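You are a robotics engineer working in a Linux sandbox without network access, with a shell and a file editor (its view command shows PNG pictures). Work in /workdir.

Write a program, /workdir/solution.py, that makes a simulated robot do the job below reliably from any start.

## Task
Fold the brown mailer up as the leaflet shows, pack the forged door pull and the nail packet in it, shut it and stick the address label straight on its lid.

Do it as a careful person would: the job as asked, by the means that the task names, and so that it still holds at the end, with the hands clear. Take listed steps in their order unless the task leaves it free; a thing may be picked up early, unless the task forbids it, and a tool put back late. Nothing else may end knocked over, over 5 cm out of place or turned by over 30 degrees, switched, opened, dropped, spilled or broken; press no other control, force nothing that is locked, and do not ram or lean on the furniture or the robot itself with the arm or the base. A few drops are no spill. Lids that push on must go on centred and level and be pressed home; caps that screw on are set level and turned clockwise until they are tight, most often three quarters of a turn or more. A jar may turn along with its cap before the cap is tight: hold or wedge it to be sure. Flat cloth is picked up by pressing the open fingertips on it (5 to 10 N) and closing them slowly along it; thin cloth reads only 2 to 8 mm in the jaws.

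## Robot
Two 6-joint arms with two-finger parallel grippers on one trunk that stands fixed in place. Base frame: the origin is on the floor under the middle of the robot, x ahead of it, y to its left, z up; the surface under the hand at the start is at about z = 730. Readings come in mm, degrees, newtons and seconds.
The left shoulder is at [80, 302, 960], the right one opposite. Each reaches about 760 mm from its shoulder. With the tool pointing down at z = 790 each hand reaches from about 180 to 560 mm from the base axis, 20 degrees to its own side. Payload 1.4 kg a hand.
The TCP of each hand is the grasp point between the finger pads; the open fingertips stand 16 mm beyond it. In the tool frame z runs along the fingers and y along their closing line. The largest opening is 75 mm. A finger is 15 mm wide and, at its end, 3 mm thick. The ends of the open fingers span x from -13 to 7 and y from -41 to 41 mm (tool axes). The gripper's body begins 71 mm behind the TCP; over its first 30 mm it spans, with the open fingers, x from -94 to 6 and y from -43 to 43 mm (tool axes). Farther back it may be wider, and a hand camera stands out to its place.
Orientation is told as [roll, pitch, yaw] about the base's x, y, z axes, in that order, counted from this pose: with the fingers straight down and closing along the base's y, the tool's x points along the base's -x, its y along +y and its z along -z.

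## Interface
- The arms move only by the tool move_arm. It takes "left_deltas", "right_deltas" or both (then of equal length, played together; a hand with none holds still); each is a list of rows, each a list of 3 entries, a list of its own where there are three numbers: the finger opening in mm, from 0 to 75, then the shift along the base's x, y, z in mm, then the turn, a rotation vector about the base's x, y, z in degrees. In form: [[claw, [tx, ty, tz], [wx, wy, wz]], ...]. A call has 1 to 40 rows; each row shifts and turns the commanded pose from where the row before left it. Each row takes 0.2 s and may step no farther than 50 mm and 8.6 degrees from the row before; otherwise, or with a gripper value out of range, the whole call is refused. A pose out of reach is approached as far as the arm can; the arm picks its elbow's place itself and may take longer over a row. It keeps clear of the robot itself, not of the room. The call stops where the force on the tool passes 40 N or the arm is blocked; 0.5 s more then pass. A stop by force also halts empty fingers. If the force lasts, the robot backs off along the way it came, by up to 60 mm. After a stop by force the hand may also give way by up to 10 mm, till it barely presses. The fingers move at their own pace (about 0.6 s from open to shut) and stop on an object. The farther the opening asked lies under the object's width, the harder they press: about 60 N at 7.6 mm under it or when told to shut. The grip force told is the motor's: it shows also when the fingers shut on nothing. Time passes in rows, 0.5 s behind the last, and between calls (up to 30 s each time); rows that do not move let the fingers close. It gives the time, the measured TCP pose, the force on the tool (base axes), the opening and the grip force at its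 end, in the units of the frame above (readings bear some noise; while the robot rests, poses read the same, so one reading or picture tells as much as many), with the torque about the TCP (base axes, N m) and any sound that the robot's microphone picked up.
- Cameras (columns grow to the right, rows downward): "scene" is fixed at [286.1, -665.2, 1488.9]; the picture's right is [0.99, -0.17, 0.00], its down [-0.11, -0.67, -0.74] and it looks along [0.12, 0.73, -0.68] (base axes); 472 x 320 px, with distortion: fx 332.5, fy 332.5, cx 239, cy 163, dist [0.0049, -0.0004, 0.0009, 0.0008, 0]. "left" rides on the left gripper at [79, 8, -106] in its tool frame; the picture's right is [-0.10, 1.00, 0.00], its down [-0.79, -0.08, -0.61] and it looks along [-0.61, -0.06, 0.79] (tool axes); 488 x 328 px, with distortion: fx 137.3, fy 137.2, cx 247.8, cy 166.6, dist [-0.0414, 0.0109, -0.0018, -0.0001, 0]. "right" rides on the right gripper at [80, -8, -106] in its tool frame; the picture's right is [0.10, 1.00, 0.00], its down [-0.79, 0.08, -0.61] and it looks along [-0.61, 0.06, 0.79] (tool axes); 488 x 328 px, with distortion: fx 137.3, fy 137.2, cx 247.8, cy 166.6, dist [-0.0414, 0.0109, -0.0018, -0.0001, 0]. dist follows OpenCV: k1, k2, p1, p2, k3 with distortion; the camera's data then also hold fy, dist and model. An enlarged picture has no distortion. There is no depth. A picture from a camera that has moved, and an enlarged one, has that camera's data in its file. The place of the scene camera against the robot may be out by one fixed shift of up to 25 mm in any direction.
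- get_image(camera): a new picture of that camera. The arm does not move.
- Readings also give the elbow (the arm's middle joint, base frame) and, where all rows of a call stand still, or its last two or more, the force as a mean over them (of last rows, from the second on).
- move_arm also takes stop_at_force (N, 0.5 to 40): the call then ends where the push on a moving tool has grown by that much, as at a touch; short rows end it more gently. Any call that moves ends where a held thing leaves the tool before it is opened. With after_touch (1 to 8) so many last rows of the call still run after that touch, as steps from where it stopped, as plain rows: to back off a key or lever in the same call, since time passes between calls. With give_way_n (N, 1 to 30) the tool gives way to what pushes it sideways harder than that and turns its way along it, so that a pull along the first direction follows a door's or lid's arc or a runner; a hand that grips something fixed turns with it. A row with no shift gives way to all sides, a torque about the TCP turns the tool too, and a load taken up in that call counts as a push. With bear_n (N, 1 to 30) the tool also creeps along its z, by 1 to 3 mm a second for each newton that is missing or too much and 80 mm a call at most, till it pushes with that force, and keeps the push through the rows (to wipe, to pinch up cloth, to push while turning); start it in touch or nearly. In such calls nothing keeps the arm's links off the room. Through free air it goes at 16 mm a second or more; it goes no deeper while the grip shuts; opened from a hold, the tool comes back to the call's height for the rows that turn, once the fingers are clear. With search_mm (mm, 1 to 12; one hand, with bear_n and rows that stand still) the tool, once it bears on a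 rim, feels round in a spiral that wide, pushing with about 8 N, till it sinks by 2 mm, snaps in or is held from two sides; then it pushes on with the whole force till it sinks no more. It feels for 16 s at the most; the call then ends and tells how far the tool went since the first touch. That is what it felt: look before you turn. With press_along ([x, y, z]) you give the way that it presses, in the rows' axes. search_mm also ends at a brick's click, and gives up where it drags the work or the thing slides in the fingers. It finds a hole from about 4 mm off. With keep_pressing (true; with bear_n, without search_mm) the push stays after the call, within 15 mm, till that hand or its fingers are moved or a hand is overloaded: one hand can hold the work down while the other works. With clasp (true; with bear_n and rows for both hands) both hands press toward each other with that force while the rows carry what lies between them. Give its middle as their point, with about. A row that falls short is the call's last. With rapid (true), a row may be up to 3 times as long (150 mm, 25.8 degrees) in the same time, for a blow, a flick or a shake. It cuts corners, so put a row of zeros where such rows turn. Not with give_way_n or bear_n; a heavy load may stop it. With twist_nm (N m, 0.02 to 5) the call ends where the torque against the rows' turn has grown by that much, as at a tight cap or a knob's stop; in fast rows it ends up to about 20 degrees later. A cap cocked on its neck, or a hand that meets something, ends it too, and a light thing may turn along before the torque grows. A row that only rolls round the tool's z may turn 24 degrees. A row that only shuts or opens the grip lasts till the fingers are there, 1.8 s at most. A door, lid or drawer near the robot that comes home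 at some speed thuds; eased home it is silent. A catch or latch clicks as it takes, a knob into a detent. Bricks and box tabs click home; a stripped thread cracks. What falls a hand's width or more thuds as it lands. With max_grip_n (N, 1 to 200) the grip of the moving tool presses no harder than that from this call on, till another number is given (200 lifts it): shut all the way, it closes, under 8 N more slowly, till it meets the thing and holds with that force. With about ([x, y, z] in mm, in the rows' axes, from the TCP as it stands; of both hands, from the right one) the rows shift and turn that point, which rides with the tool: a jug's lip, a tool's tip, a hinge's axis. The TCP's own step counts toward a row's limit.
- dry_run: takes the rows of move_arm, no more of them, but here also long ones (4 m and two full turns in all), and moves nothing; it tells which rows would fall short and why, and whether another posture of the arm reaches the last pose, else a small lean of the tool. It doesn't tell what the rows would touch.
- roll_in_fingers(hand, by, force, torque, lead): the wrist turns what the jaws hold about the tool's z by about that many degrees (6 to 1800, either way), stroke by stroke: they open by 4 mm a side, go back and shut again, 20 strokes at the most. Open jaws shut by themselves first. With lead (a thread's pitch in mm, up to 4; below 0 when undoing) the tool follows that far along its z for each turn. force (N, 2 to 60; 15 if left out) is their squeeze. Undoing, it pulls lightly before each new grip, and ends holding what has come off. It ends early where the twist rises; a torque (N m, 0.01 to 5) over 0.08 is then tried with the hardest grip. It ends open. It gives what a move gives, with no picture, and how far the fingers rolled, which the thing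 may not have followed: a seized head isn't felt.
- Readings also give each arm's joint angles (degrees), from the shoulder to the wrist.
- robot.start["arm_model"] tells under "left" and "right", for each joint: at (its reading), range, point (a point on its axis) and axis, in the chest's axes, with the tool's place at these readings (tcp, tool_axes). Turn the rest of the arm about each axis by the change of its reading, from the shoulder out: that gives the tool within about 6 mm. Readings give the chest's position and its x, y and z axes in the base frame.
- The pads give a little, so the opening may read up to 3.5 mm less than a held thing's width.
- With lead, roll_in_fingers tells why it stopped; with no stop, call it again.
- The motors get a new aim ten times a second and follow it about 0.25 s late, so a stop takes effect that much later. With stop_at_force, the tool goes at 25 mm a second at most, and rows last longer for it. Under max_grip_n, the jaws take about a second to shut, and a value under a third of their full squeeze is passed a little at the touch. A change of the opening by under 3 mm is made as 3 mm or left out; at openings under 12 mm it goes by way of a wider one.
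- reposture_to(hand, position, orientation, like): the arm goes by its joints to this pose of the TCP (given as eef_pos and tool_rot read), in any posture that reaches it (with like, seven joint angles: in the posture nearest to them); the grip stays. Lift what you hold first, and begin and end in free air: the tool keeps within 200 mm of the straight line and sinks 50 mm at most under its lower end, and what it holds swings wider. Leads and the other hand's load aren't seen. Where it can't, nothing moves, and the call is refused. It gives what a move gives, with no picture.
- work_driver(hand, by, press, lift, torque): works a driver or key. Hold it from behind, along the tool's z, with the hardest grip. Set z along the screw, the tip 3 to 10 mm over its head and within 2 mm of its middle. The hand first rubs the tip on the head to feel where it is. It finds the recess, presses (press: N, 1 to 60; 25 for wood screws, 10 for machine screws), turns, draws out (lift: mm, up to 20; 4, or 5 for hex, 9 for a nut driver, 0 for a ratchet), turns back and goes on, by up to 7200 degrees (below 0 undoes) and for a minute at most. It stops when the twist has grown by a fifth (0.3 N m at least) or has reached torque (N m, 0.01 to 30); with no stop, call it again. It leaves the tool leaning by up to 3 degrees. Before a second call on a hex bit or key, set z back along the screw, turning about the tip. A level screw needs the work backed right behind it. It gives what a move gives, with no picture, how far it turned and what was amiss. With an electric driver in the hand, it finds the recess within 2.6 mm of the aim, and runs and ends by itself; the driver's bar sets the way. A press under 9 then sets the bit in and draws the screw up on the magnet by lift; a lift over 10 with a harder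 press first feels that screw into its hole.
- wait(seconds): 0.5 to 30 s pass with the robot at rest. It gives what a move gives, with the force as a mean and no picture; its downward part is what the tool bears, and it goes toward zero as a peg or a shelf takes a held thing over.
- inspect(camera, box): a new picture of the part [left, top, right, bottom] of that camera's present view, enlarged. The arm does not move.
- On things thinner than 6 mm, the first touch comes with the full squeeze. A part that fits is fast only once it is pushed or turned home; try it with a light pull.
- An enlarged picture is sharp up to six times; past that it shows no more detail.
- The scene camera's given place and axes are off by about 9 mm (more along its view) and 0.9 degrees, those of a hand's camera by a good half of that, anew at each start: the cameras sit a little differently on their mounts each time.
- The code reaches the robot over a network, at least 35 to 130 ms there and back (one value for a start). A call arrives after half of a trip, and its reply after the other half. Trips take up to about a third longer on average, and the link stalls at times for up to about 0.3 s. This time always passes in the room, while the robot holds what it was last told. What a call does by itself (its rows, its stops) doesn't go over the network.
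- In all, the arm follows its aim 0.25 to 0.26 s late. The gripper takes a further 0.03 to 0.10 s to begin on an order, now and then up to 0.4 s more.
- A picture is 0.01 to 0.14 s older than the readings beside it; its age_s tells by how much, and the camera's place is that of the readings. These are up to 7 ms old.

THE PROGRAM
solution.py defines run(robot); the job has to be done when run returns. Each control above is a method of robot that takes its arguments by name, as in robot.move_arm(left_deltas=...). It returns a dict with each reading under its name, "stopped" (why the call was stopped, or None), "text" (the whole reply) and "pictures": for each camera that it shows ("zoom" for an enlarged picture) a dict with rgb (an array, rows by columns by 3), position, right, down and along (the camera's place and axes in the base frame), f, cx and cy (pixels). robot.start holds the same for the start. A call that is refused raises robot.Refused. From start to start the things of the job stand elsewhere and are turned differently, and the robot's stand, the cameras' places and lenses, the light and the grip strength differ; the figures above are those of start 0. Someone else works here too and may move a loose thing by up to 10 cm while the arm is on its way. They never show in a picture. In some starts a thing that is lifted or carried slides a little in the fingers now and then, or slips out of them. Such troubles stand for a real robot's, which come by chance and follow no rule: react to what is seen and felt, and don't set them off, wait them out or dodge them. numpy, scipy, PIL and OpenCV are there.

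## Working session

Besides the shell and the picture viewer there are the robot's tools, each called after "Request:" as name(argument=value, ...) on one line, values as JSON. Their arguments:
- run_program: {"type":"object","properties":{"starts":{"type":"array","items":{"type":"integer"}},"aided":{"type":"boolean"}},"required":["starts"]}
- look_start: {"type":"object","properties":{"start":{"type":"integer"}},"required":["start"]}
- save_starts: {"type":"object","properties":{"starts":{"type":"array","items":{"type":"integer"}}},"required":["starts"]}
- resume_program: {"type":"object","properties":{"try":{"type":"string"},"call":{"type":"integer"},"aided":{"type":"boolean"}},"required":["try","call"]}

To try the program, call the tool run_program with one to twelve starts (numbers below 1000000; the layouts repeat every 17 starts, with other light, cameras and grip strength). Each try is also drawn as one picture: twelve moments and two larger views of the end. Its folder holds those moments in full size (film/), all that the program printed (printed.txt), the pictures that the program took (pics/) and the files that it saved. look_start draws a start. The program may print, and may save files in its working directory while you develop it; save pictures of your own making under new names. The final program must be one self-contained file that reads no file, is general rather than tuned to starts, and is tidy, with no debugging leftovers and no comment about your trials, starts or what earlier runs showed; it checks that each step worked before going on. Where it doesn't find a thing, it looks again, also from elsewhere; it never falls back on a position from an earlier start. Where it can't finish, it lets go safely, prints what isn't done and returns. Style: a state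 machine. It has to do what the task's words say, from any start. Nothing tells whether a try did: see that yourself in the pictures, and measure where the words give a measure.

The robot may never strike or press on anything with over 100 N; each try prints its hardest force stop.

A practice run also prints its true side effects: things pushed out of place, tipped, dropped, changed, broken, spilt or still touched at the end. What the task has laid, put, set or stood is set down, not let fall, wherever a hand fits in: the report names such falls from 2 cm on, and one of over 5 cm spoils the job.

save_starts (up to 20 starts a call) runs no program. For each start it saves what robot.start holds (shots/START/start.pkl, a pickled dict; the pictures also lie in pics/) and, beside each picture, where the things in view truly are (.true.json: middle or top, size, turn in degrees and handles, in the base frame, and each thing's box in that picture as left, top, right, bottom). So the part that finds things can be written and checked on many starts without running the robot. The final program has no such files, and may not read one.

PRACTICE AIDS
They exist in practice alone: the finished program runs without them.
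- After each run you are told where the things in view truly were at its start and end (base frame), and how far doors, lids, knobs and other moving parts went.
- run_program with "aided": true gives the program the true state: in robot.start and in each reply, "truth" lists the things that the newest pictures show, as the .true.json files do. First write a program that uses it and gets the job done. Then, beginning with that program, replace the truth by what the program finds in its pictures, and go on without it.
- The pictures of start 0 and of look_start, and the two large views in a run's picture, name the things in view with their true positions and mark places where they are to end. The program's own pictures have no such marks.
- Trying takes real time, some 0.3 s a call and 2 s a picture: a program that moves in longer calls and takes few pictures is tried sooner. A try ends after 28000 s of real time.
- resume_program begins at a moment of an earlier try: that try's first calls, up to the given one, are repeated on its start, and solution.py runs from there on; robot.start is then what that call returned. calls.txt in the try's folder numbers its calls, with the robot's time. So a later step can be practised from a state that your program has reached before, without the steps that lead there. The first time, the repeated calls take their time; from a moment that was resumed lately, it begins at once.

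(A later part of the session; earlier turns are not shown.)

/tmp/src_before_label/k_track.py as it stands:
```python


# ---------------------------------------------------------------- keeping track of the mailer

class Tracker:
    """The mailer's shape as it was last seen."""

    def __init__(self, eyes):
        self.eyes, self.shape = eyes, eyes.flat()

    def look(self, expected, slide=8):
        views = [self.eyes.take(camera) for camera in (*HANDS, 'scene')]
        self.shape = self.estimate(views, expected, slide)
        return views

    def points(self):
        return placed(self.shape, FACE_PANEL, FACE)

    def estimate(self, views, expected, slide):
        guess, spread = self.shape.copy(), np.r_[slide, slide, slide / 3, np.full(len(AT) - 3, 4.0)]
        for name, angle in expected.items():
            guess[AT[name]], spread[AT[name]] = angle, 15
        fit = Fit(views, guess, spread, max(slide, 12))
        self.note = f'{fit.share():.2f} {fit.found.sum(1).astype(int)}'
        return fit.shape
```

```bash
cd /workdir && cat src/x_hands.py
```

```text
# ---------------------------------------------------------------- what all steps share

# Where a hand looks from at first: x, y (toward its own side), height, lean ahead and aside, and camera side.
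SURVEY = [(330, 170, 290, -20, 0, 180), (400, 330, 290, -15, 0, 100), (360, 300, 160, -35, 45, -135),
          (360, 240, 130, -10, 30, -90), (380, 60, 160, -20, 50, -120), (280, -40, 240, -40, 20, -165),
          (420, -40, 130, -50, -20, -165), (380, 80, 130, -5, -15, 120), (440, 20, 160, -15, 50, 30),
          (260, 100, 160, 25, 55, 135), (330, 480, 220, -10, 0, 120)]
REST = (340, 520, 230, -10, 15, 120)
# Small panels far from the middle, by which the flat blank is dragged.
DRAG_POINTS = np.r_[both((110, 80), (110, -80), (170, 0), (98, 168), (30, 232), (50, -80)), [(0, -78)]]
# For each thing to pack: its y in the box and how far off it may lie along x and y, the fingertips' height on it,
# its width in the jaws and how much wider they open, whether it is round there, and the tilt that keeps the hand
# off the lid.
Packing = namedtuple('Packing', 'y slack height width spare round dodge')
PACKING = {'packet': Packing(19, (30, 8), 4, 35.7, 24, False, -14), 'pull': Packing(-22, (6, 9), 6, 9.3, 44, True, 0)}


def aloft(hand, x, y, z, ahead, aside, cam):
    return Place(ZERO, 0).goal((x, SIDE[hand] * y, z), (ahead, SIDE[hand] * aside), SIDE[hand] * cam, 75)


class Worker:
    """Looks, lets go, and moves the mailer and the loose things about. `mirror` tells the side that is worked on."""

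    def __init__(self, robot):
        self.rig = Rig(robot)
        self.eyes = Eyes(self.rig)
        self.bench = self.tracker = None
        self.mirror, self.packed, self.attempt, self.unsure = 1, [], 0, False
        self.posts = {hand: (None, ZERO) for hand in HANDS}

    def hinge(self, name):
        return name.replace('*', '+' if self.mirror > 0 else '-')

    def angle(self, name):
        return self.tracker.shape[AT[self.hinge(name)]]

    def lid_lean(self):
        return self.angle('back') + self.angle('lid') - 90

    def place(self):
        return Place(self.tracker.shape, self.tracker.shape[2], self.mirror)

    def sided(self, angles):
        return {self.hinge(name): angle for name, angle in dict(angles).items()}

    def look(self, expected=(), slide=4, clear=False):
        """Sees how the mailer stands. `expected` names the hinges that have moved, with their likely angles."""
        self.tracker.look(self.sided(expected), slide, clear)
        self.map_obstacles()
        return self.place()

    def map_obstacles(self, without=None):
        self.rig.obstacles = cKDTree(np.r_[self.bench.points(without), self.tracker.points()])

    def watch(self, expected=(), slide=4):
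        """Takes both hands back to where they see the whole mailer, and looks."""
        self.tracker.shape = self.tracker.guess(self.sided(expected))
        self.map_obstacles()
        points = self.tracker.points()
        middle = (points.min(0) + points.max(0)) / 2
        far = 215 + 0.55 * norm(points - middle).max()
        for hand in sorted(HANDS, key=lambda h: SIDE[h] * self.rig.tip(h)[1]):
            goal, target = self.posts[hand]
            if goal is not self.rig.goal[hand] or norm(target - middle) > 25:
                self.face(hand, middle, far, (115, 145, 85)[self.attempt % 3] * SIDE[hand])
                self.posts[hand] = self.rig.goal[hand], middle
        if self.unsure:
            expected, slide, self.unsure = {name: self.angle(name) for name in self.tracker.in_play}, 10, False
        return self.look(expected, slide, clear=True)

    def face(self, hand, *sight):
        """Takes an idle hand to where it sees a point."""
        try:
            self.rig.travel(hand, self.eyes.vantage(hand, *sight))
        except Trouble:
            self.retire(OTHER[hand])
            self.rig.travel(hand, self.eyes.vantage(hand, *sight))

    def let_go(self):
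        """Opens the hands that carry nothing a little, and draws those that are near something back the way they point."""
        rig = self.rig
        for hand in sorted([h for h in HANDS if not len(rig.cargo[h])], key=lambda h: rig.goal[h].push.any()):
            p, R = rig.pose(hand)
            here = Goal(p, R, min(75, rig.width(hand) + 18 * (rig.width(hand) > 1)), ZERO, ZERO)
            with suppress(Trouble):
                rig.go(hand, here, here, max_grip_n=200)
            gaps = rig.gaps(hand, rig.joints(hand)[None], here.claw)[0]
            with suppress(Trouble):
                if gaps[1:4].min() < 0:
                    rig.go(hand, here.shifted(-45 * R[:, 2] + 15 * UP), speed=12)
                elif gaps[-1] < 20:
                    rig.go(hand, here.shifted(vec(0, 30 * SIDE[hand], 15)), speed=12)

    def station(self, stage, *mirrors):
        """Brings the mailer to a place that suits a stage; gives the hand that works and the other."""
        for attempt in range(12):
            self.watch(slide=10 if attempt else 4)
            shape = self.tracker.shape
            options = [(mirror, *self.bench.stations(stage, mirror, shape)) for mirror in mirrors]
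            self.mirror, places, merit, blocked = max(options, key=lambda option: option[2].max())
            mirrors = [self.mirror]
            best = merit.argmax()
            if merit[0] > merit[best] - 2 - 0.3 * attempt or len(between(shape[:3], places[best])) < 3 + attempt // 4:
                best = 0
            legs, in_way = self.bench.way(shape, places[best]) if best else ([places[:1]], [])
            in_way += [name for name in blocked if blocked[name][best]]
            if in_way:
                swept = carried(np.concatenate(legs), rim_of(shape)).reshape(-1, 3)
                self.transfer(in_way[0], lambda: self.bench.parking(in_way[0], swept))
            elif best:
                path = legs[0] if norm((legs[0][-1] - legs[0][0]) / (12, 12, 3)) > 1 else legs[1]
                (self.carry if self.angle('front') > 45 else self.drag)(path)
            else:
                return hands_of(stage, self.mirror)
        raise Trouble('the mailer does not get to its place')

    def drag(self, path):
        """Slides the flat blank along as much of a path as two fingertips can take it."""
        rig = self.rig
        points = carried(path, np.c_[DRAG_POINTS, np.full(len(DRAG_POINTS), TABLE + 2)])
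        things, axes, leeway, balls = cKDTree(self.bench.points()), {}, {}, {}
        for hand, arm in rig.arms.items():
            axes[hand] = Rz(azimuth(arm.shoulder - points)) @ Place(ZERO, 0).goal(ZERO, lean=(4, 0)).R
            leeway[hand], balls[hand] = posture(arm, points - axes[hand] @ vec(1, 0, 16), axes[hand], 0)
            leeway[hand] = np.min([leeway[hand] - 5, clearance(things, balls[hand], RADII) - 6,
                                   points[..., 0] - self.bench.edge - 5], 0)
        spread = norm(DRAG_POINTS[:, None] - DRAG_POINTS)
        worst = np.minimum.accumulate(np.minimum(np.minimum(leeway['left'][:, :, None], leeway['right'][:, None]),
                                                 apart(balls['left'][:, :, None], balls['right'][:, None]) - 14))
        count = (worst > 0).sum(0) * (spread > 150)
        pair = np.unravel_index((count + worst[-1].clip(0, 10) / 20 + spread.clip(0, 270) / 300).argmax(), count.shape)
        if count[pair] < 2:
            raise Trouble('no hold on the blank')
        ways = {h: [Goal(p, R, 0, vec(1, 0, 16), ZERO) for p, R in zip(points[:count[pair], k], axes[h][:, k])]
                for h, k in zip(HANDS, pair)}
        self.approach({h: way[0].shifted(50 * UP) for h, way in ways.items()})
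        rig.press({h: way[0] for h, way in ways.items()}, 17)
        rig.move({h: [b._replace(push=10 * unit(b.p - a.p) + rig.goal[h].push) for a, b in zip(way, way[1:])]
                  for h, way in ways.items()}, speed=10)
        rig.move({h: [way[-1].shifted(z * UP) for z in (6, 50)] for h, way in ways.items()})
        self.tracker.shape[:3] = path[0] + 0.88 * (path[count[pair] - 1] - path[0])

    def carry(self, path):
        """Takes the box by its front wall along as much of a path as one hand can."""
        rig, things = self.rig, cKDTree(self.bench.points())
        z, claw = (28, 34) if self.packed else (14, 44)
        grips = [dict(x=x, lean=lean, cam=cam, wall=self.angle('front'))
                 for x in (0, -30, 30) for lean in (10, -10, 25, -25) for cam in (0, 180)]
        origin, choices = Place(ZERO, 0), []
        for hand, arm in rig.arms.items():
            low, high = ([posture(arm, *poses_at(path, [clamp(origin, height, **grip) for grip in grips]))
                          for height in (z, 85)])
            leeway = np.minimum(low[0], clearance(things, low[1], RADII) - 8)
            worst = np.minimum(np.minimum.accumulate(leeway), np.minimum(high[0], high[0][0]))
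            choices += [(k + min(worst[k, g], 12) / 13 - g / 300, hand, grips[g], k) for k, g in np.argwhere(worst > 2)]
        _, hand, grip, last = max(choices, key=lambda choice: choice[0], default=(0, None, None, 0))
        if not last:
            raise Trouble('no hold on the box')
        places = [Place(place, place[2]) for place in path[:last + 1]]
        self.retire(OTHER[hand])
        self.take_wall(hand, places[0], z, claw, **grip)
        rig.go(hand, *[clamp(P, z, **grip).shifted(3 * UP) for P in places], clamp(places[-1], z, **grip),
               speed=15, spin=5)
        self.tracker.shape[:3] = path[last]
        self.leave_wall(hand, places[-1], z, claw, **grip)

    def approach(self, goals):
        """Takes one idle hand or both to their goals. The other hand makes room if need be."""
        def room(hand):
            end = self.rig.arms[hand].reading(goals[hand])
            return self.rig.gaps(hand, end[None], goals[hand].claw)[0, -1]

        for hand in sorted(goals, key=room, reverse=True):
            idle = self.rig.goal[OTHER[hand]] is not goals.get(OTHER[hand])
            if idle and room(hand) < 0:
                self.retire(OTHER[hand])
            try:
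                self.rig.travel(hand, goals[hand])
            except NoWay:
                if not idle:
                    raise
                self.retire(OTHER[hand])
                self.rig.travel(hand, goals[hand])

    def retire(self, hand):
        self.rig.travel(hand, aloft(hand, *REST))

    def take_wall(self, hand, P, z, claw, **grip):
        self.approach({hand: clamp(P, 85, claw, **grip)})
        self.rig.go(hand, clamp(P, 62, claw, **grip))
        self.rig.go(hand, clamp(P, z, claw, **grip), speed=12)
        if not 1 < self.rig.grip(hand, 0) < 6:
            raise Trouble('the front wall is not in the jaws')

    def leave_wall(self, hand, P, z, claw, **grip):
        self.rig.go(hand, clamp(P, z, **grip), speed=5)
        self.rig.grip(hand, claw - 4)
        self.rig.go(hand, clamp(P, 85, claw - 4, **grip))

    def views_of(self, hand, target, far, sides, points=None, high=68):
        """Pictures of a point from these azimuths, counted toward the hand's own side, with the mailer masked."""
        views = []
        for side in sides:
            self.face(hand, target, far, side * SIDE[hand], high)
            views.append(self.glance(hand, points))
        return views

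    def glance(self, hand, points=None):
        view, mailer = self.eyes.take(hand, points), self.tracker.points()
        view.hide(np.r_[[ZERO], mailer[mailer[:, 2] > TABLE + 8]])
        return view

    def in_box(self, place):
        return self.angle('outer*') > 45 and (abs(self.place().local(place.origin)[:2]) < (85, 54)).all()

    def seek_in_box(self, hand, name):
        P = self.place()
        front, floor = SIDE[hand] * (P.yaw - 90), P.world(grid((-95, 95), (-65, 65), [0]))
        views = self.views_of(hand, P.origin, 240, (front - 30, front + 30), floor, 80)
        xs, ys = (at + span(105, 1.5) for at in P.xy)
        inside = (abs(P.local(plane(xs, ys, 0))[..., :2]) < (62, 42)).all(-1)
        place, score = find(views, 'boxed ' + name, xs, ys, np.arange(0, 180, 2.5), CARD, inside)
        log('boxed', name, P.local(place.origin), wrap(2 * (place.yaw - P.yaw)) / 2, round(score, 2), Place(SPY.truth['brown mailer']['centre'], SPY.truth['brown mailer']['yaw']).local(SPY.truth[{'pull': 'forged door pull', 'packet': 'nail packet'}[name]]['centre']))
        return place if score > THINGS[name].least else None

    def spot(self, name):
        """Finds a loose thing from close by: where it was last seen, in the box, or where a look all round shows it."""
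        for where in ('near', 'box', 'all round', 'near'):
            last, place = self.bench.places[name], None
            hand = 'left' if last.xy[1] > -20 else 'right'
            if where == 'all round':
                place = seek([view for h in HANDS for y in (100, 350) for view in self.views_of(
                    h, vec(440, SIDE[h] * y, TABLE), 320, (160, 100))], name, *WHOLE_BENCH)
            elif self.in_box(last) or where == 'box' and self.angle('outer*') > 45:
                place = self.seek_in_box(hand, name)
            elif where == 'near':
                place = seek(self.views_of(hand, last.origin + 15 * UP, 200, (150, 100)), name, last.xy, (150, 150))
            if place:
                self.bench.places[name] = place
                self.map_obstacles()
                if where != 'all round':
                    return hand, place
        raise Trouble(f'the {name} is not found')

    def grasp(self, hand, name, start, target):
        """The best way to take a thing at one place and set it down at another, as a function for the goals at
        each; or None. Only outside the box may the hand tilt across the thing."""
        packing, boxed = PACKING[name], (self.in_box(start), self.in_box(target))

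        def ends(flip, cam, lean, tilt):
            def at(place, tilt, height):
                height += packing.width / 2 * sin(abs(tilt))
                return lambda z, claw=0: place.goal((0, 0, height + z), (lean, tilt), cam, claw)

            side = -1 if flip else 1
            return (at(Place(start.xy, start.yaw + flip), tilt + packing.dodge * boxed[0] * side * facing, packing.height + CARD * boxed[0]),
                    at(target, tilt * packing.round + packing.dodge * boxed[1], packing.height + CARD * boxed[1]))

        facing = np.sign(cos(start.yaw - self.place().yaw))
        options = grid((0, 180), (0, 180), span(40, 10), [0] if any(boxed) else span(36 if packing.round else 12, 12))
        goals = [end(z) for option in options for end in ends(*option) for z in (0, 72)]
        leeway, balls = posture(self.rig.arms[hand], *poses_at(ZERO[None], goals), packing.width + 22)
        body, radii = balls[..., 10:, :], RADII[10:]
        room = np.min([leeway, clearance(self.rig.obstacles, body, radii) + 2, (body[..., 2] - radii).min(-1) - TABLE - 30],
                      0).reshape(-1, 4).min(1)
        best = (room.clip(None, 12) - abs(options[:, 2:]).sum(1) / 10).argmax()
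        log('grasp', options[best], room[best])
        return ends(*options[best]) if room[best] > 0 else None

    def transfer(self, name, where):
        """Picks a loose thing up and sets it down at the place that `where` gives. If no grip serves both places,
        it is only brought nearer. Gives the hand that did it."""
        rig, width = self.rig, PACKING[name].width
        hand, found = self.spot(name)
        self.retire(OTHER[hand])
        self.map_obstacles(without=name)
        target = where()
        ends = self.grasp(hand, name, found, target)
        if not ends:
            target = self.bench.parking(name, self.tracker.points())
            ends = self.grasp(hand, name, found, target)
        if not ends:
            raise Trouble(f'the {name} is out of reach')
        pick, lay = ends
        claw = width + (20 if self.in_box(found) else PACKING[name].spare)
        rig.travel(hand, pick(72, 75))
        again = seek([self.glance(hand)], name, found.xy, (110, 110))
        if again and norm(again.xy - found.xy) > 12 and not self.in_box(found):
            self.bench.places[name] = again
            raise Trouble(f'the {name} has been moved')
        rig.go(hand, pick(58, claw), pick(32, claw), speed=15)
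        rig.go(hand, pick(0, claw), speed=10)
        if abs(rig.grip(hand, 0) - width) > 4:
            raise Trouble(f'the {name} is not in the jaws')
        rig.cargo[hand] = (outline_of(name, found)[::4] - pick(0).tcp()) @ pick(0).R
        try:
            rig.go(hand, pick(72), speed=15)
            rig.travel(hand, lay(72))
            rig.go(hand, lay(10), speed=10)
            self.set_down(hand, name, lay)
        except Trouble:
            self.bench.places[name] = Place(rig.tip(hand), found.yaw)
            if abs(rig.width(hand) - width) < 4:
                rig.go(hand, rig.goal[hand]._replace(p=rig.tip(hand) * [1, 1, 0] + pick(72).p * UP), speed=12)
                rig.travel(hand, pick(72))
                rig.go(hand, pick(10), speed=10)
                self.set_down(hand, name, pick)
            rig.cargo[hand] = NOTHING
            raise
        return hand

    def set_down(self, hand, name, goal):
        rig, width = self.rig, PACKING[name].width
        rig.go(hand, goal(-1.5), speed=3)
        if abs(rig.width(hand) - width) > 4:
            raise Trouble(f'the {name} has slipped out of the jaws')
        rig.cargo[hand] = NOTHING
        self.bench.places[name] = Place(goal(0).p, azimuth(np.cross(goal(0).R[:, 1], UP)))
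        rig.grip(hand, width + 13)
        rig.go(hand, goal(75, width + 13), speed=15)
```

```bash
cd /workdir && cat src/c_rig.py src/k_track.py; sed -n 75,147p src/a_math.py
```

```text
# ---------------------------------------------------------------- moving

OPEN = 8    # jaws that are told to stay this far apart hold nothing, so they lose nothing when card springs out of them


class Rig:
    """Both arms, moved by goals. `obstacles` holds the points that free moves keep clear of, and `cargo` those
    of what a hand carries, in its tool's frame."""

    def __init__(self, robot):
        self.robot, self.state = robot, robot.start
        self.arms = {h: Arm(robot.start, h) for h in HANDS}
        self.command, self.aim, self.slack, self.droop = {}, {}, {}, dict.fromkeys(HANDS, np.zeros(6))
        for hand in HANDS:
            self.relax(hand)
        self.claw = {h: float(np.clip(round(self.width(h)), 0, 75)) for h in HANDS}
        self.goal = {h: Goal(*self.pose(h), self.claw[h], ZERO, ZERO) for h in HANDS}
        self.obstacles = cKDTree([ZERO])
        self.cargo = dict.fromkeys(HANDS, NOTHING)
        self.bias = {h: ZERO for h in HANDS}
        self.clicks = 0

    def read(self, hand):
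        angles = Rotation.from_euler('xyz', self.state[hand + '_tool_rot'], degrees=True)
        return vec(*self.state[hand + '_eef_pos']), angles.as_matrix() @ DOWN

    def joints(self, hand):
        return self.arms[hand].solve(*self.read(hand))[0]

    def pose(self, hand, load=ZERO):
        arm = self.arms[hand]
        return arm.truly(self.joints(hand), arm.errors, load)

    def tip(self, hand):
        p, R = self.pose(hand)
        return p + R @ self.goal[hand].tip

    def force(self, hand):
        return vec(*self.state[hand + '_wrist_force'])

    def width(self, hand):
        return self.state[hand + '_gripper_width']

    def balls(self, hand):
        arm = self.arms[hand]
        return arm.cover(arm.bent(self.joints(hand), arm.errors), self.width(hand))

    def call(self, control, **arguments):
        """Gives the reason if the call has been cut short."""
        self.state = getattr(self.robot, control)(**arguments)
        self.clicks += 'click' in self.state.get('heard', '')
        return self.state['stopped'] or next((key for key in self.state if 'out of reach' in key), None)

    def relax(self, hand):
        """Goes on from where the arm is, as the robot does after a stop."""
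        self.command[hand], self.aim[hand], self.slack[hand] = self.read(hand), self.joints(hand), np.zeros(6)

    def lead(self, hand, q):
        """The pose to command so that the joints come to rest at these angles, in spite of friction and droop."""
        self.slack[hand] = np.clip(self.slack[hand] + (q - self.aim[hand]) / LAG, -1, 1)
        self.aim[hand] = q
        return self.arms[hand].forward(q + LAG * self.slack[hand] - self.droop[hand])[:2]

    def play(self, paths, speed, spin, **options):
        """Plays a list of (joint angles, opening) for each hand named."""
        paths = {h: [(*self.lead(h, q), claw) for q, claw in path] for h, path in paths.items()}
        now, rows, poses = dict(self.command), {h: [] for h in paths}, {h: [] for h in paths}
        for i in range(max(map(len, paths.values()))):
            ends = {h: path[min(i, len(path) - 1)] for h, path in paths.items()}
            steps = {h: (p - now[h][0], turn_of(R @ now[h][1].T)) for h, (p, R, _) in ends.items()}
            count = int(max(max(norm(d) / speed, norm(w) / spin) for d, w in steps.values())) + 1
            for h, (d, w) in steps.items():
                rows[h] += [[float(ends[h][2]), (d / count).tolist(), (w / count).tolist()]] * count
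                poses[h] += [(now[h][0] + d * t, turn(w * t) @ now[h][1]) for t in np.arange(1, count + 1) / count]
                now[h] = ends[h][:2]
        for first in range(0, len(next(iter(rows.values()))), 40):
            part = slice(first, first + 40)
            stop = self.call('move_arm', **{h + '_deltas': rows[h][part] for h in paths}, **options)
            for h in paths:
                self.command[h], self.claw[h] = poses[h][part][-1], rows[h][part][-1][0]
            if stop:
                for h in paths:
                    self.relax(h)
                raise Trouble(stop)

    def move(self, paths, speed=30, spin=7, **options):
        """Plays a list of goals for each hand named; speed and spin are mm and degrees a row."""
        readings = {h: [(self.arms[h].reading(g), g.claw) for g in path] for h, path in paths.items()}
        self.goal.update({h: path[-1] for h, path in paths.items()})
        try:
            self.play(readings, speed, spin, **options)
        except Trouble as stop:
            if 'held thing' not in stop.args[0] or min(path[-1].claw for path in paths.values()) < OPEN:
                raise
            rest = {h: path[np.argmin([abs(q - self.joints(h)).sum() for q, _ in path]):] for h, path in readings.items()}
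            self.play(rest, speed, spin, **options)

    def go(self, hand, *goals, **options):
        self.move({hand: list(goals)}, **options)

    def gaps(self, hand, q, claw):
        """What is left beyond the margins to the joints' limits, the things, the table, the trunk and the other arm."""
        arm, other = self.arms[hand], OTHER[hand]
        read, true = arm.cover(q, claw), arm.cover(arm.bent(q, arm.errors), claw)
        near = np.minimum(norm(true[:, :, None] - self.balls(other)),
                          norm(read[:, :, None] - self.arms[other].cover(self.joints(other), self.width(other))))
        gaps = [self.obstacles.query(true, distance_upper_bound=120)[0].clip(0, 120) - 20, true[..., 2] - TABLE - 20,
                in_bounds(read) - 12, norm((read - arm.shoulder)[..., :2]) - 70,
                (near - RADII).min(-1) - 15]
        p, R = arm.truly(q, arm.errors)
        cargo = p[:, None] + np.r_[[ZERO], self.cargo[hand]] @ inverse(R)
        load = np.minimum(self.obstacles.query(cargo, distance_upper_bound=120)[0], cargo[..., 2] - TABLE).min(-1)
        return np.stack([arm.room(q) - 6, load - 15, *[(gap - RADII).min(-1) for gap in gaps]], -1)

    def route(self, hand, start, end, claw, caution):
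        """Joint angles between which straight moves are free. Margins are let off near a tight start or end."""
        ends = np.stack([start, end])
        margins = vec(0, 0, 0, 0, 0, 0, caution)
        least = self.gaps(hand, ends, claw) - margins - 1.5

        def clear(q):
            away = norm(q[:, None] - ends)[..., None]
            return (self.gaps(hand, q, claw) - margins >= np.minimum(0, (least + 0.4 * away).min(1))).all(-1)

        def free(a, b):
            return all(clear(np.linspace(a, b, int(abs(b - a).max() / step) + 2)).all() for step in (12, 1.5))

        if free(start, end):
            return [start, end]
        chance = np.random.default_rng(0)
        for spread in (1, 2):
            along = chance.uniform(-0.3, 1.3, (500, 1)).clip(0, 1)
            vias = start + along * (end - start) + spread * chance.random((500, 1)) * chance.normal(0, 20, (500, 6))
            vias = vias[clear(vias)]
            reached = [], []
            for via in vias[np.argsort(norm(vias - start) + norm(vias - end))]:
                first, last = free(start, via), free(via, end)
                if first and last:
                    return [start, via, end]
                if first or last:
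                    for other in sorted(reached[int(first)], key=lambda q: norm(q - via))[:2]:
                        if free(via, other):
                            return [start, via, other, end] if first else [start, other, via, end]
                    reached[int(last)].append(via)
        raise NoWay(f'no free way for the {hand} hand')

    def rows_between(self, hand, corners):
        """Joint angles along straight moves between these, about a row apart."""
        path = []
        for a, b in zip(corners, corners[1:]):
            q = np.linspace(a, b, 120)
            p, R = self.arms[hand].forward(q)[:2]
            rows = np.maximum(norm(np.diff(p, axis=0)) / 40, norm(turn_of(R[1:] @ inverse(R[:-1]))) / 7).cumsum()
            marks = np.searchsorted(rows, np.linspace(0, rows[-1], int(rows[-1]) + 2)[1:] - 1e-9) + 1
            path += [q[k] for k in [*marks, marks[-1]]]
        return path

    def allowed(self, hand, path, claw):
        """Whether the robot would let an arm go through these joint angles, past the other."""
        p, R = self.arms[hand].forward(np.array(path[::-1 - len(path) // 40][::-1]))[:2]
        p, R = np.r_[[self.command[hand][0]], p], np.r_[[self.command[hand][1]], R]
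        rows = [[float(claw), d.tolist(), w.tolist()] for d, w in zip(np.diff(p, axis=0), turn_of(R[1:] @ inverse(R[:-1])))]
        try:
            return 'other arm' not in self.robot.dry_run(**{hand + '_deltas': rows})['text']
        except self.robot.Refused:
            return True

    def travel(self, hand, goal):
        """Goes to a goal by a way that keeps clear of everything."""
        arm = self.arms[hand]
        end = arm.reading(goal)
        if arm.room(end) < 0:
            raise Trouble(f'a pose is out of the {hand} hand\'s reach')
        claw = max(goal.claw, self.width(hand))
        if self.gaps(hand, end[None], claw)[0, -1] < -30:
            raise NoWay(f'the {OTHER[hand]} arm is in the way')
        for caution in (0, 20, 45):
            path = self.rows_between(hand, self.route(hand, self.joints(hand), end, claw, caution))
            if self.gaps(hand, np.array(path), claw)[:, -1].min() > 45 or self.allowed(hand, path, goal.claw):
                break
            log('guard', hand, caution)
        else:
            raise NoWay(f'the {OTHER[hand]} arm is in the way')
        self.goal[hand] = goal
        self.play({hand: [(q, goal.claw) for q in path + path[-1:] * 2]}, 49, 8.5)
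        self.droop[hand] = self.droop[hand] + self.joints(hand) - end
        if abs(self.droop[hand]).max() > MOST_DROOP:
            self.droop[hand] = np.zeros(6)
            self.command[hand] = arm.forward(self.joints(hand) + LAG * self.slack[hand])[:2]

    def follow(self, hand, path, speed=6, limit=18, every=2, again=0, pause=0, onward=False):
        """Plays a path against a load: after every few goals, the aim is moved by what the tip still lacks.
        A path that goes onward from the last one keeps what that had gathered."""
        bias = self.bias[hand] if onward else ZERO
        for first in [*range(0, len(path), every), *[len(path)] * again]:
            part = path[first:first + every] or path[-1:]
            self.go(hand, *[goal.shifted(bias) for goal in part], speed=speed)
            if pause:
                self.wait(pause)
            self.bias[hand] = bias
            bias = bias + 0.75 * (part[-1].p - self.tip(hand))
            bias = bias * min(1, limit / max(norm(bias), 1e-6))

    def press(self, goals, force):
        """Sets hands down at their goals till they bear on what is there with about this force."""
        self.move({h: [goal.shifted(9 * UP)] for h, goal in goals.items()}, speed=15)
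        free, push = {h: np.clip(self.force(h)[2], -3, 4) for h in goals}, dict.fromkeys(goals, 0.4 * force)
        while max(push.values()) < force + 36:
            self.move({h: [goal._replace(push=-push[h] * UP)] for h, goal in goals.items()}, speed=4)
            lack = {h: force + free[h] - self.force(h)[2] for h in goals}
            if max(lack.values()) < 2.5:
                return
            push = {h: push[h] + 0.75 * lack[h] for h in goals}
        raise Trouble('no surface under the fingers')

    def grip(self, hand, claw):
        self.goal[hand] = self.goal[hand]._replace(claw=claw)
        self.claw[hand] = claw
        if self.call('move_arm', **{hand + '_deltas': [[float(claw), [0, 0, 0], [0, 0, 0]]] * 2}):
            self.relax(hand)
        return self.width(hand)

    def wait(self, seconds):
        self.call('wait', seconds=seconds)


# ---------------------------------------------------------------- keeping track of the mailer

# For each kind of hinge: the angles that it can stand at, in steps that move its far edge by a few millimetres.
SWING = {'front': (0, 165, 6), 'back': (0, 165, 2.5), 'lid': (-40, 95, 2.5), 'tuck': (-30, 125, 7),
         'front ear': (-80, 150, 7), 'back ear': (-80, 150, 7), 'wing': (-20, 170, 7), 'outer': (0, 95, 4),
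         'top': (0, 105, 6), 'inner': (0, 110, 7)}
GOOD_SHARE = 0.6


def support(views, nudges, shape):
    """How well pictures bear a shape out: the edges found, less those missed, less card that is not there."""
    total, face = 0, placed(shape, FACE_PANEL[::2], FACE[::2])
    for view, nudge in zip(views, nudges):
        pairs = match(view, shape, nudge, 4)
        if pairs:
            total += ((pairs.merit - 0.35) * np.where(pairs.edges.backed, 0.5, 1)).sum()
        card, light, depth = (sample(image, view.pixels(face, nudge)) for image in (view.card, view.light, view.depth))
        total -= 2 * (0.4 - card)[(card < 0.4) & (light > view.gloom) & (depth > norm(face - view.position))].sum()
    return total


def sought(views, shape, moves, width):
    """The shape, shifted and turned by that one of these moves which suits the pictures best."""
    return shape + np.r_[moves[search(views, shape, moves, width).argmax()], np.zeros(len(shape) - 3)]


class Tracker:
    """The mailer's shape as it was last seen. `locked` names the hinges that can no longer move, and `in_play`
    those that the work in hand may move."""

    def __init__(self, eyes):
        self.eyes, self.shape, self.locked, self.in_play = eyes, eyes.flat(), set(), []

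    def points(self):
        return placed(self.shape, FACE_PANEL, FACE)

    def guess(self, angles):
        shape = self.shape.copy()
        shape[[AT[name] for name in angles]] = list(angles.values())
        return shape

    def lock(self, angles):
        self.shape = self.guess(angles)
        self.locked.update(angles)

    def look(self, expected, slide, clear):
        """Fits the shape to new pictures. Only with a clear view are hinges swung through all their angles.
        If little is found, the mailer is sought in a wide circle."""
        guess = self.guess(expected)
        points = placed(np.stack([self.shape, guess]), RIM_PANEL, RIM).reshape(-1, 3)
        fit = self.estimate([self.eyes.take(camera, points) for camera in self.eyes.cameras], guess, expected, slide, clear)
        if fit.share() < 0.3:
            views = [self.eyes.take(camera) for camera in self.eyes.cameras]
            guess = sought(views, guess, grid(span(140, 10), span(140, 10), span(42, 6)), 9)
            fit = max(fit, self.estimate(views, guess, expected, 10, clear), key=Fit.share)
        if fit.share() < 0.25:
            raise Trouble('the mailer is not seen')
        self.shape = fit.shape

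    def estimate(self, views, guess, moved, slide, clear):
        """The best of a fit from the guess and, if that is poor, of one from a place nearby and one with more hinges free."""
        fit = self.refine(views, guess, moved, slide, clear)
        if clear and fit.share() < GOOD_SHARE:
            nearby = sought(views, guess, grid(span(36, 4), span(36, 4), span(12, 3)), 5)
            fit = max(fit, self.refine(views, nearby, moved, 4, clear), key=Fit.share)
        if clear and fit.share() < GOOD_SHARE:
            fit = max(fit, self.refine(views, fit.shape, self.in_play, 4, clear), key=Fit.share)
        return fit

    def refine(self, views, guess, moved, slide, swing):
        spread = vec(slide, slide, slide / 3, *[0 if name in self.locked else 8 if name in moved else 2 for name in NAMES[1:]])
        fit = Fit(views, guess, spread, 5 + 1.5 * slide)
        shape = fit.shape.copy()
        for name in [name for name in NAMES[1:] if swing and name in moved and name not in self.locked]:
            angles = np.r_[shape[AT[name]], np.arange(*SWING[name.rstrip('+-')])]
            trials = shape + np.outer(angles - angles[0], np.eye(len(AT))[AT[name]])
            surprise = np.minimum(((angles - guess[AT[name]]) / 15) ** 2, 7)
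            shape = trials[(vec(*[support(views, fit.nudges, trial) for trial in trials]) - surprise).argmax()]
        changed = abs(shape - fit.shape) > 0
        return Fit(views, np.where(changed, shape, guess), spread, 7, shape) if changed.any() else fit
    """Every combination of the values given, one to a row."""
    return np.stack(np.meshgrid(*axes, indexing='ij'), -1).reshape(-1, len(axes)).astype(float)


def span(reach, step):
    return step * np.arange(-(reach // step), reach // step + 1)


def about(axis, degrees):
    """Rotation matrices about one unit axis."""
    K = np.cross(np.eye(3), axis)
    degrees = np.asarray(degrees, float)[..., None, None]
    return np.eye(3) + sin(degrees) * K + (1 - cos(degrees)) * (K @ K)


def turn(rotvec):
    """Rotation matrices of rotation vectors in degrees."""
    rotvec = np.asarray(rotvec, float)
    return Rotation.from_rotvec(rotvec.reshape(-1, 3), degrees=True).as_matrix().reshape(*rotvec.shape, 3)


def turn_of(R):
    """Rotation vectors, in degrees, of rotation matrices."""
    return Rotation.from_matrix(R.reshape(-1, 3, 3)).as_rotvec(degrees=True).reshape(R.shape[:-1])


def Rx(degrees):
    return about((1, 0, 0), degrees)


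def Ry(degrees):
    return about((0, 1, 0), degrees)


def Rz(degrees):
    return about(UP, degrees)


class Goal(namedtuple('Goal', 'p R claw tip push')):
    """A pose for one hand: the tool point `tip` at p, with the tool's axes R, pushing with `push` newtons."""

    def shifted(self, shift):
        return self._replace(p=self.p + shift)

    def tcp(self):
        return self.p - self.R @ self.tip


class Place:
    """A frame on the table. With mirror = -1 its x axis is reversed, so one plan serves both sides."""

    def __init__(self, xy, yaw, mirror=1):
        self.xy, self.yaw, self.mirror = vec(*xy[:2]), wrap(yaw), mirror
        self.origin = vec(*self.xy, TABLE)
        self.axes = Rz(yaw) * [mirror, 1, 1]

    def world(self, points):
        return np.asarray(points, float) @ self.axes.T + self.origin

    def local(self, points):
        return (np.asarray(points, float) - self.origin) @ self.axes

    def goal(self, at, lean=(0, 0), cam=0, claw=0, finger=(0, 0), push=ZERO):
        """Fingertips at `at`, the wrist leaning toward +x and +y by `lean` degrees, the camera side toward
        the azimuth `cam`. With `finger`, the tip of the finger on that side is placed, not the middle."""
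        R = self.axes @ Rx(-lean[1]) @ Ry(lean[0]) @ Rz(cam - 180) @ DOWN * [1, self.mirror, 1]
        which = np.sign(np.round(R[:, 1] @ self.axes @ vec(*finger, 0), 6))
        return Goal(self.world(at), R, claw, vec(1, which * claw / 2, 16), self.axes @ vec(*push))

    def swung(self, goal, point, axis, degrees):
        """A goal turned about a line that is given in this frame."""
        R, pivot = about(self.axes @ vec(*axis), degrees * self.mirror), self.world(point)
        return goal._replace(p=pivot + R @ (goal.p - pivot), R=R @ goal.R, push=R @ goal.push)
```

```bash
cd /workdir && cat dev/tv.py; cat dev/track.py | head -40; cat src/f_fit.py | sed -n 1,153p
```

```text
"""python3 dev/tv.py RUN n[:t] ... : draws the fitted (or, with :t, true) shape on the three views of looks"""
import sys; ARGS=sys.argv[1:]; sys.argv=sys.argv[:1]
exec(open('/workdir/dev/track.py').read())
run=ARGS[0]; K,views,eyes=looks_of(run); ims=[]
try: C={o['n']:o for o in pickle.load(open(f'/workdir/v/chain_{run}.pkl','rb'))}
except Exception: C={}
for a in ARGS[1:]:
    n=int(a.split(':')[0]); k=[k for k in K if k['n']==n][0]; V=views(k); shape=k['true'] if ':t' in a else C.get(n,k)['got']
    fit=Fit(V,shape,np.zeros(len(AT)),6)
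    for v,nd,m in zip(V,fit.nudges,fit.matches):
        if os.environ.get('CAMS') and v.camera[0] not in os.environ['CAMS']: continue
        uv=v.pixels(placed(shape,RIM_PANEL,RIM),nd); uv=uv[(abs(uv)<900).all(1)]; lo,hi=uv.min(0).clip(0)-8,np.minimum(uv.max(0),v.light.shape[::-1])+8; c,h=(lo+hi)/2,max((hi-lo)/[1.33,1])/2; up=180/h
        M=np.array([[up,0,240-up*c[0]],[0,up,180-up*c[1]]]); im=cv2.warpAffine(np.dstack([(v.card.clip(0,1)*255).astype(np.uint8)]*3) if ':c' in a else v.rgb,M,(480,360),flags=cv2.INTER_CUBIC); e=edges_of(v,shape)
        for p,b in zip(v.pixels(placed(shape,RIM_PANEL[e.index],e.flat),nd),e.backed): cv2.circle(im,tuple(np.rint(M@[*p,1]).astype(int)),1,(0,255,255) if b else (0,255,0),-1)
        cv2.putText(im,a+' '+v.camera,(3,14),0,.5,(255,255,0),1); ims.append(im)
montage(ims,int(os.environ.get('COLS',3)))
"""offline tracker test: python3 dev/track.py RUN [from to] ; env V=1 prints every look"""
exec(open('/workdir/dev/env.py').read())
def looks_of(run):
    K=pickle.load(open(f'/workdir/runs/{run}/looks.pkl','rb')); L={l['n']:l for l in pickle.load(open(f'/workdir/runs/{run}/log.pkl','rb'))}
    job=load(f'/workdir/runs/{run}/ck_{checkpoints(run)[1]}.pkl')['job']; rig,eyes=job.rig,job.eyes
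    t=L[max(n for n in L if n<=checkpoints(run)[1])]['all']['brown mailer']; gauge=Place(t['centre'],t['yaw']),Place(eyes.flat(),eyes.flat()[2])
    for k in K: k['true']=true_shape(L[k['n']]['all'],gauge)
    def views(k):
        eyes.adopt(k['unknowns']); eyes.wood=k['wood']; V=[]
        for j,load_ in enumerate(k['loads']):
            l=L[k['n']-len(k['loads'])+1+j]; rig.state=l['state']; v=View(l['pic'],l['cam'],rig); v.load=load_; V.append(eyes.locate(v))
        return V
    return K,views,eyes
def diff(a,b): return np.r_[(a-b)[:2],wrap(a-b)[2:]]
def show(d,lim=4): return f'({d[0]:.1f},{d[1]:.1f},{d[2]:.1f}) '+' '.join(f"{''.join(w[0] for w in n.split())}{n[-1] if n[-1] in '+-' else n[1]}{d[AT[n]]:.0f}" for n in NAMES[1:] if abs(d[AT[n]])>lim)
def chain(run,lo=0,hi=9999,verbose=False):
    K,views,eyes=looks_of(run); T=Tracker(eyes); last=None; out=[]
    for k in K:
        if not lo<=k['n']<=hi: continue
        T.shape=k['before'].copy() if last is None else np.where(abs(k['before']-last[0])<1e-6,last[1],k['before'])
        t0=time.process_time(); V=views(k); E=dict(k['expected']); w=k['where'].split('/')[0]
        if 'locked' in k: T.locked=k['locked']; T.lock({n:k['before'][AT[n]] for n in k['locked']})
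        else:
            E={n:k['true'][AT[n]]+8*(-1)**k['n'] for n in NAMES[1:] if n in E or abs(k['true'][AT[n]]-T.shape[AT[n]])>15}; k['slide']=10 if k['slide']>12 else 4
            for m in '+-':
                if k['true'][AT['inner'+m]]>80: T.lock({n.replace('*',m):a for n,a in CLICKED.items()})
        fit=T.estimate(V,T.guess(E),E,k['slide']); got=fit.shape; T.note=f'{fit.share():.2f}'
        last=k['true'] if 'got' not in k else k.get('next',k['got']),got; d=diff(got,k['true']); d[[AT[n] for n in T.locked]]=0; out.append(dict(k,got=got,d=d,share=fit.share(),cpu=time.process_time()-t0,note=T.note))
        if verbose: print(k['n'],k['where'].split('/')[0],show(d),out[-1]['note'],flush=True)
    return out
if __name__=='__main__' and len(sys.argv)>1:
    out=chain(sys.argv[1],*map(int,sys.argv[2:]),verbose=os.environ.get('V')); pickle.dump(out,open(f'/workdir/v/chain_{sys.argv[1]}.pkl','wb'))
    D=abs(np.array([o['d'] for o in out])); print(sys.argv[1],len(out),'cpu',round(np.mean([o['cpu'] for o in out]),1),'xy',np.percentile(norm(D[:,:2]),[50,90,100]),'yaw',np.percentile(D[:,2],[50,90,100]),'share',100*np.percentile([o['share'] for o in out],[0,10,50]),'hinge max',D[:,3:].max(0).round().astype(int))


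# ---------------------------------------------------------------- finding the mailer in pictures

SHADOW = 0.5
# Points on the mailer's edges that one view shows: which of RIM they are, their place on the flat blank, the way
# out across the edge as the view sees it, and whether more card lies behind them.
Edges = namedtuple('Edges', 'index flat across backed')
# Such edges, the pixel at which each was found (not a number if it was not), the way across it, and how clear it is.
Pairs = namedtuple('Pairs', 'edges pixels normal merit')


def first_panel(origin, targets, R, t, skip):
    """The nearest panel, but for `skip`, on the ray through each target, and how far behind the target it lies."""
    start, way = apply(inverse(R), origin - t), np.einsum('pji,nj->npi', R, unit(targets - origin))
    far = -start[:, 2] / np.where(abs(way[..., 2]) < 1e-6, 1e-6, way[..., 2])
    panels = np.arange(len(R))
    meets = (panel_at((start + far[..., None] * way).clip(-999, 999)) == panels) & (far > 0) & (panels != skip[:, None])
    far = np.where(meets, far, np.inf)
    return far.argmin(1), far.min(1) - norm(targets - origin)


def edges_of(view, shape, anywhere=False):
    R, t = frames(shape)
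    own = R[RIM_PANEL]
    points, out, normal = apply(own, RIM) + t[RIM_PANEL], apply(own, RIM_OUT), own[..., 2]
    sight, far = unit(points - view.position), norm(points - view.position)
    across = unit(np.cross(np.cross(normal, out), sight))
    across *= np.where(dot(across, out) < 0, -1, 1)[:, None]
    face = CARD / 2 * np.clip(8 * dot(across, normal), -1, 1)[:, None]
    gap = np.maximum(2.5, 2 * far / view.focus[0])[:, None]
    _, cover = first_panel(view.position, points - 1.5 * out, R, t, RIM_PANEL)
    behind, depth = first_panel(view.position, points + face * normal + gap * across, R, t, RIM_PANEL)
    backed = np.isfinite(depth)
    flush = backed & (abs(dot(normal, R[behind, :, 2])) > cos(25)) & (depth * abs(dot(sight, normal)) < 6)
    flush |= (RIM_NEXT >= 0) & (norm(apply(R[RIM_NEXT], RIM + 8 * RIM_OUT) + t[RIM_NEXT] - points - 8 * out) < 3.5)
    shown = (cover > -1) & (depth > -3 * gap[:, 0]) & ~flush
    shown &= anywhere | (sample(view.depth, view.pixels(points)) > far + 15)
    shown &= norm(np.cross(np.cross(normal, out), sight)) > 0.25
    return Edges(np.nonzero(shown)[0], (RIM + face * UP)[shown], across[shown], backed[shown])


def edge_strength(view, points, edges, nudge, reach):
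    """How much each point's surroundings look like its edge, at offsets across it of up to about `reach` mm."""
    at, far = view.pixels(points, nudge), norm(points - view.position)
    along = unit(view.pixels(points + np.cross(edges.across, unit(points - view.position)), nudge) - at)
    normal = along[:, ::-1] * [1, -1]
    normal *= np.sign(dot(normal, view.pixels(points + edges.across, nudge) - at))[:, None]
    reach = np.clip(reach * view.focus[0] / np.median(far), 2.5, 40)
    step = max(0.5, reach / 14)
    offsets = span(reach + 8 * step, step)
    line = at[:, None] + offsets[:, None] * normal[:, None]
    card, light = (sum(sample(image, line + k * step * along[:, None]) for k in (-3, 0, 3)) / 3
                   for image in (view.card, view.light))
    card[~(sample(view.depth, line) > far[:, None] - 10)] = np.nan
    card[light < np.fmax.accumulate(light, 1) - np.where(edges.backed, 9, SHADOW)[:, None]] *= 0
    fall, shade = (-6.3 * ndimage.gaussian_filter1d(values, 2.5, order=1, truncate=2.4) for values in (card, light))
    on_card = ndimage.minimum_filter1d(np.nan_to_num(card), 7) > 0.35
    strength = np.where(edges.backed[:, None], abs(shade) / 0.16 * on_card, fall)
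    strength[np.isnan(fall)] = np.nan
    return at, normal, offsets[6:-6], strength[:, 6:-6]


def match(view, shape, nudge, reach):
    """Pairs the edges that a view should show with those that it does."""
    edges = edges_of(view, shape)
    if len(edges.index) < 3:
        return None
    at, normal, offsets, strength = edge_strength(view, placed(shape, RIM_PANEL[edges.index], edges.flat), edges,
                                                  nudge, reach)
    open_to_view = np.isfinite(strength[:, len(offsets) // 2]) & (sample(view.light, at - 2 * normal) > view.gloom)
    strength = np.nan_to_num(strength)
    before, here, after = strength[:, :-2], strength[:, 1:-1], strength[:, 2:]
    merit = np.where((here >= before) & (here > after) & (before > 0) & (after > 0) & (here > 0.35),
                     np.minimum(here, 1) * (1 - 0.6 * (offsets[1:-1] / offsets[-1]) ** 2), 0)
    best = np.arange(len(at)), merit.argmax(1)
    vertex = (before - after)[best] / np.minimum(2 * (before - 2 * here + after)[best], -1e-6)
    offset = np.where(merit[best] > 0, offsets[1:-1][best[1]] + vertex * (offsets[1] - offsets[0]), np.nan)
    keep = open_to_view | np.isfinite(offset)
    return Pairs(Edges(*[column[keep] for column in edges]), (at + offset[:, None] * normal)[keep], normal[keep],
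                 merit[best][keep])


class Fit:
    """The mailer's shape, and a nudge for each view, that lay its edges on those in the pictures.
    `spread` tells how far each entry of the shape may be from the guess."""

    def __init__(self, views, guess, spread, reach, start=None):
        self.views, self.guess, self.free = views, guess, np.nonzero(spread)[0]
        count = len(self.free)
        self.prior = np.diag(np.r_[spread[self.free] ** -2.0, np.zeros(6 * len(views))])
        self.slots = [np.arange(6) + count + 6 * k for k in range(len(views))]
        for view, slot in zip(views, self.slots):
            self.prior[np.ix_(slot, slot)] = np.linalg.inv(view.doubt)
        self.shape, self.nudges = (guess if start is None else start).copy(), np.zeros((len(views), 6))
        self.change = np.r_[(self.shape - guess)[self.free], self.nudges.ravel()]
        while True:
            self.matches = [match(view, self.shape, nudge, reach) for view, nudge in zip(views, self.nudges)]
            for _ in range(3):
                self.improve(reach)
            if reach < 3:
                break
            reach *= 0.75

    def improve(self, reach):
        count = len(self.free)
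        self.evidence, pull = np.zeros_like(self.prior), self.prior @ self.change
        self.expected, self.found = np.zeros((2, len(self.views), len(NAMES)))
        shapes = self.shape + 0.05 * np.r_[np.zeros((1, len(self.shape))), np.eye(len(self.shape))[self.free]]
        for k, (view, nudge, pairs) in enumerate(zip(self.views, self.nudges, self.matches)):
            if pairs is None:
                continue
            edges, targets, normal, _ = pairs
            points = placed(shapes, RIM_PANEL[edges.index], edges.flat)
            miss = dot(np.r_[view.pixels(points, nudge), view.pixels(points[0], nudge + 0.05 * np.eye(6))] - targets,
                       normal)
            slope, miss = np.nan_to_num(miss[1:] - miss[0]).T / 0.05, np.nan_to_num(miss[0], nan=999)
            scale = view.focus[0] / norm(points[0] - view.position)
            noise = np.hypot(0.7, 0.6 * scale) * np.where(edges.backed, 1.5, 1)
            trust = 1 / (1 + (miss / np.maximum(noise, reach * scale / 5)) ** 2) ** 1.5
            weight = trust / (2 * noise) ** 2 / max(1, reach / 4)
            slot = np.r_[np.arange(count), self.slots[k]]
            self.evidence[np.ix_(slot, slot)] += slope.T @ (slope * weight[:, None])
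            pull[slot] += slope.T @ (weight * miss)
            self.expected[k], self.found[k] = (np.bincount(RIM_PANEL[edges.index], values, len(NAMES))
                                               for values in (None, abs(miss) < 1.5 * noise))
        self.change -= np.linalg.solve(self.evidence + self.prior, pull)
        self.shape[self.free] = self.guess[self.free] + self.change[:count]
        self.nudges = self.change[count:].reshape(-1, 6)

    def share(self):
        """The part of the expected edges that was found."""
        return self.found.sum() / max(self.expected.sum(), 1)


def search(views, shape, moves, width):
    """Scores shifts and turns of the whole mailer by how far card lies inside its outline and none outside."""
    score, yaws = np.zeros(len(moves)), np.unique(moves[:, 2])
    for view in views:
        edges = edges_of(view, shape, anywhere=True)
        pick = np.nonzero(~edges.backed)[0]
        pick = pick[::len(pick) // 90 + 1]
        points = placed(shape, RIM_PANEL[edges.index[pick]], edges.flat[pick]) - shape[:3] * [1, 1, 0]
        blur = cv2.GaussianBlur(view.card, (0, 0), 0.4 * width * view.focus[0] / norm(
            view.position - vec(*shape[:2], TABLE)))
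        blur[view.depth < 1e4] = np.nan
        for yaw in yaws:
            rows = moves[:, 2] == yaw
            origins = (shape[:3] + moves[rows])[:, None] * [1, 1, 0]
            inside, outside = (sample(blur, view.pixels(origins + (points + k * edges.across[pick]) @ Rz(yaw).T))
                               for k in (-width, width))
            score[rows] += np.nan_to_num(np.minimum(inside, 1 - outside) - 0.25).sum(1)
    return score
```

```bash
cd /workdir && export OMP_NUM_THREADS=1 && python3 dev/tv.py 088_start20 747 747:t
```

```text
(no output)
```

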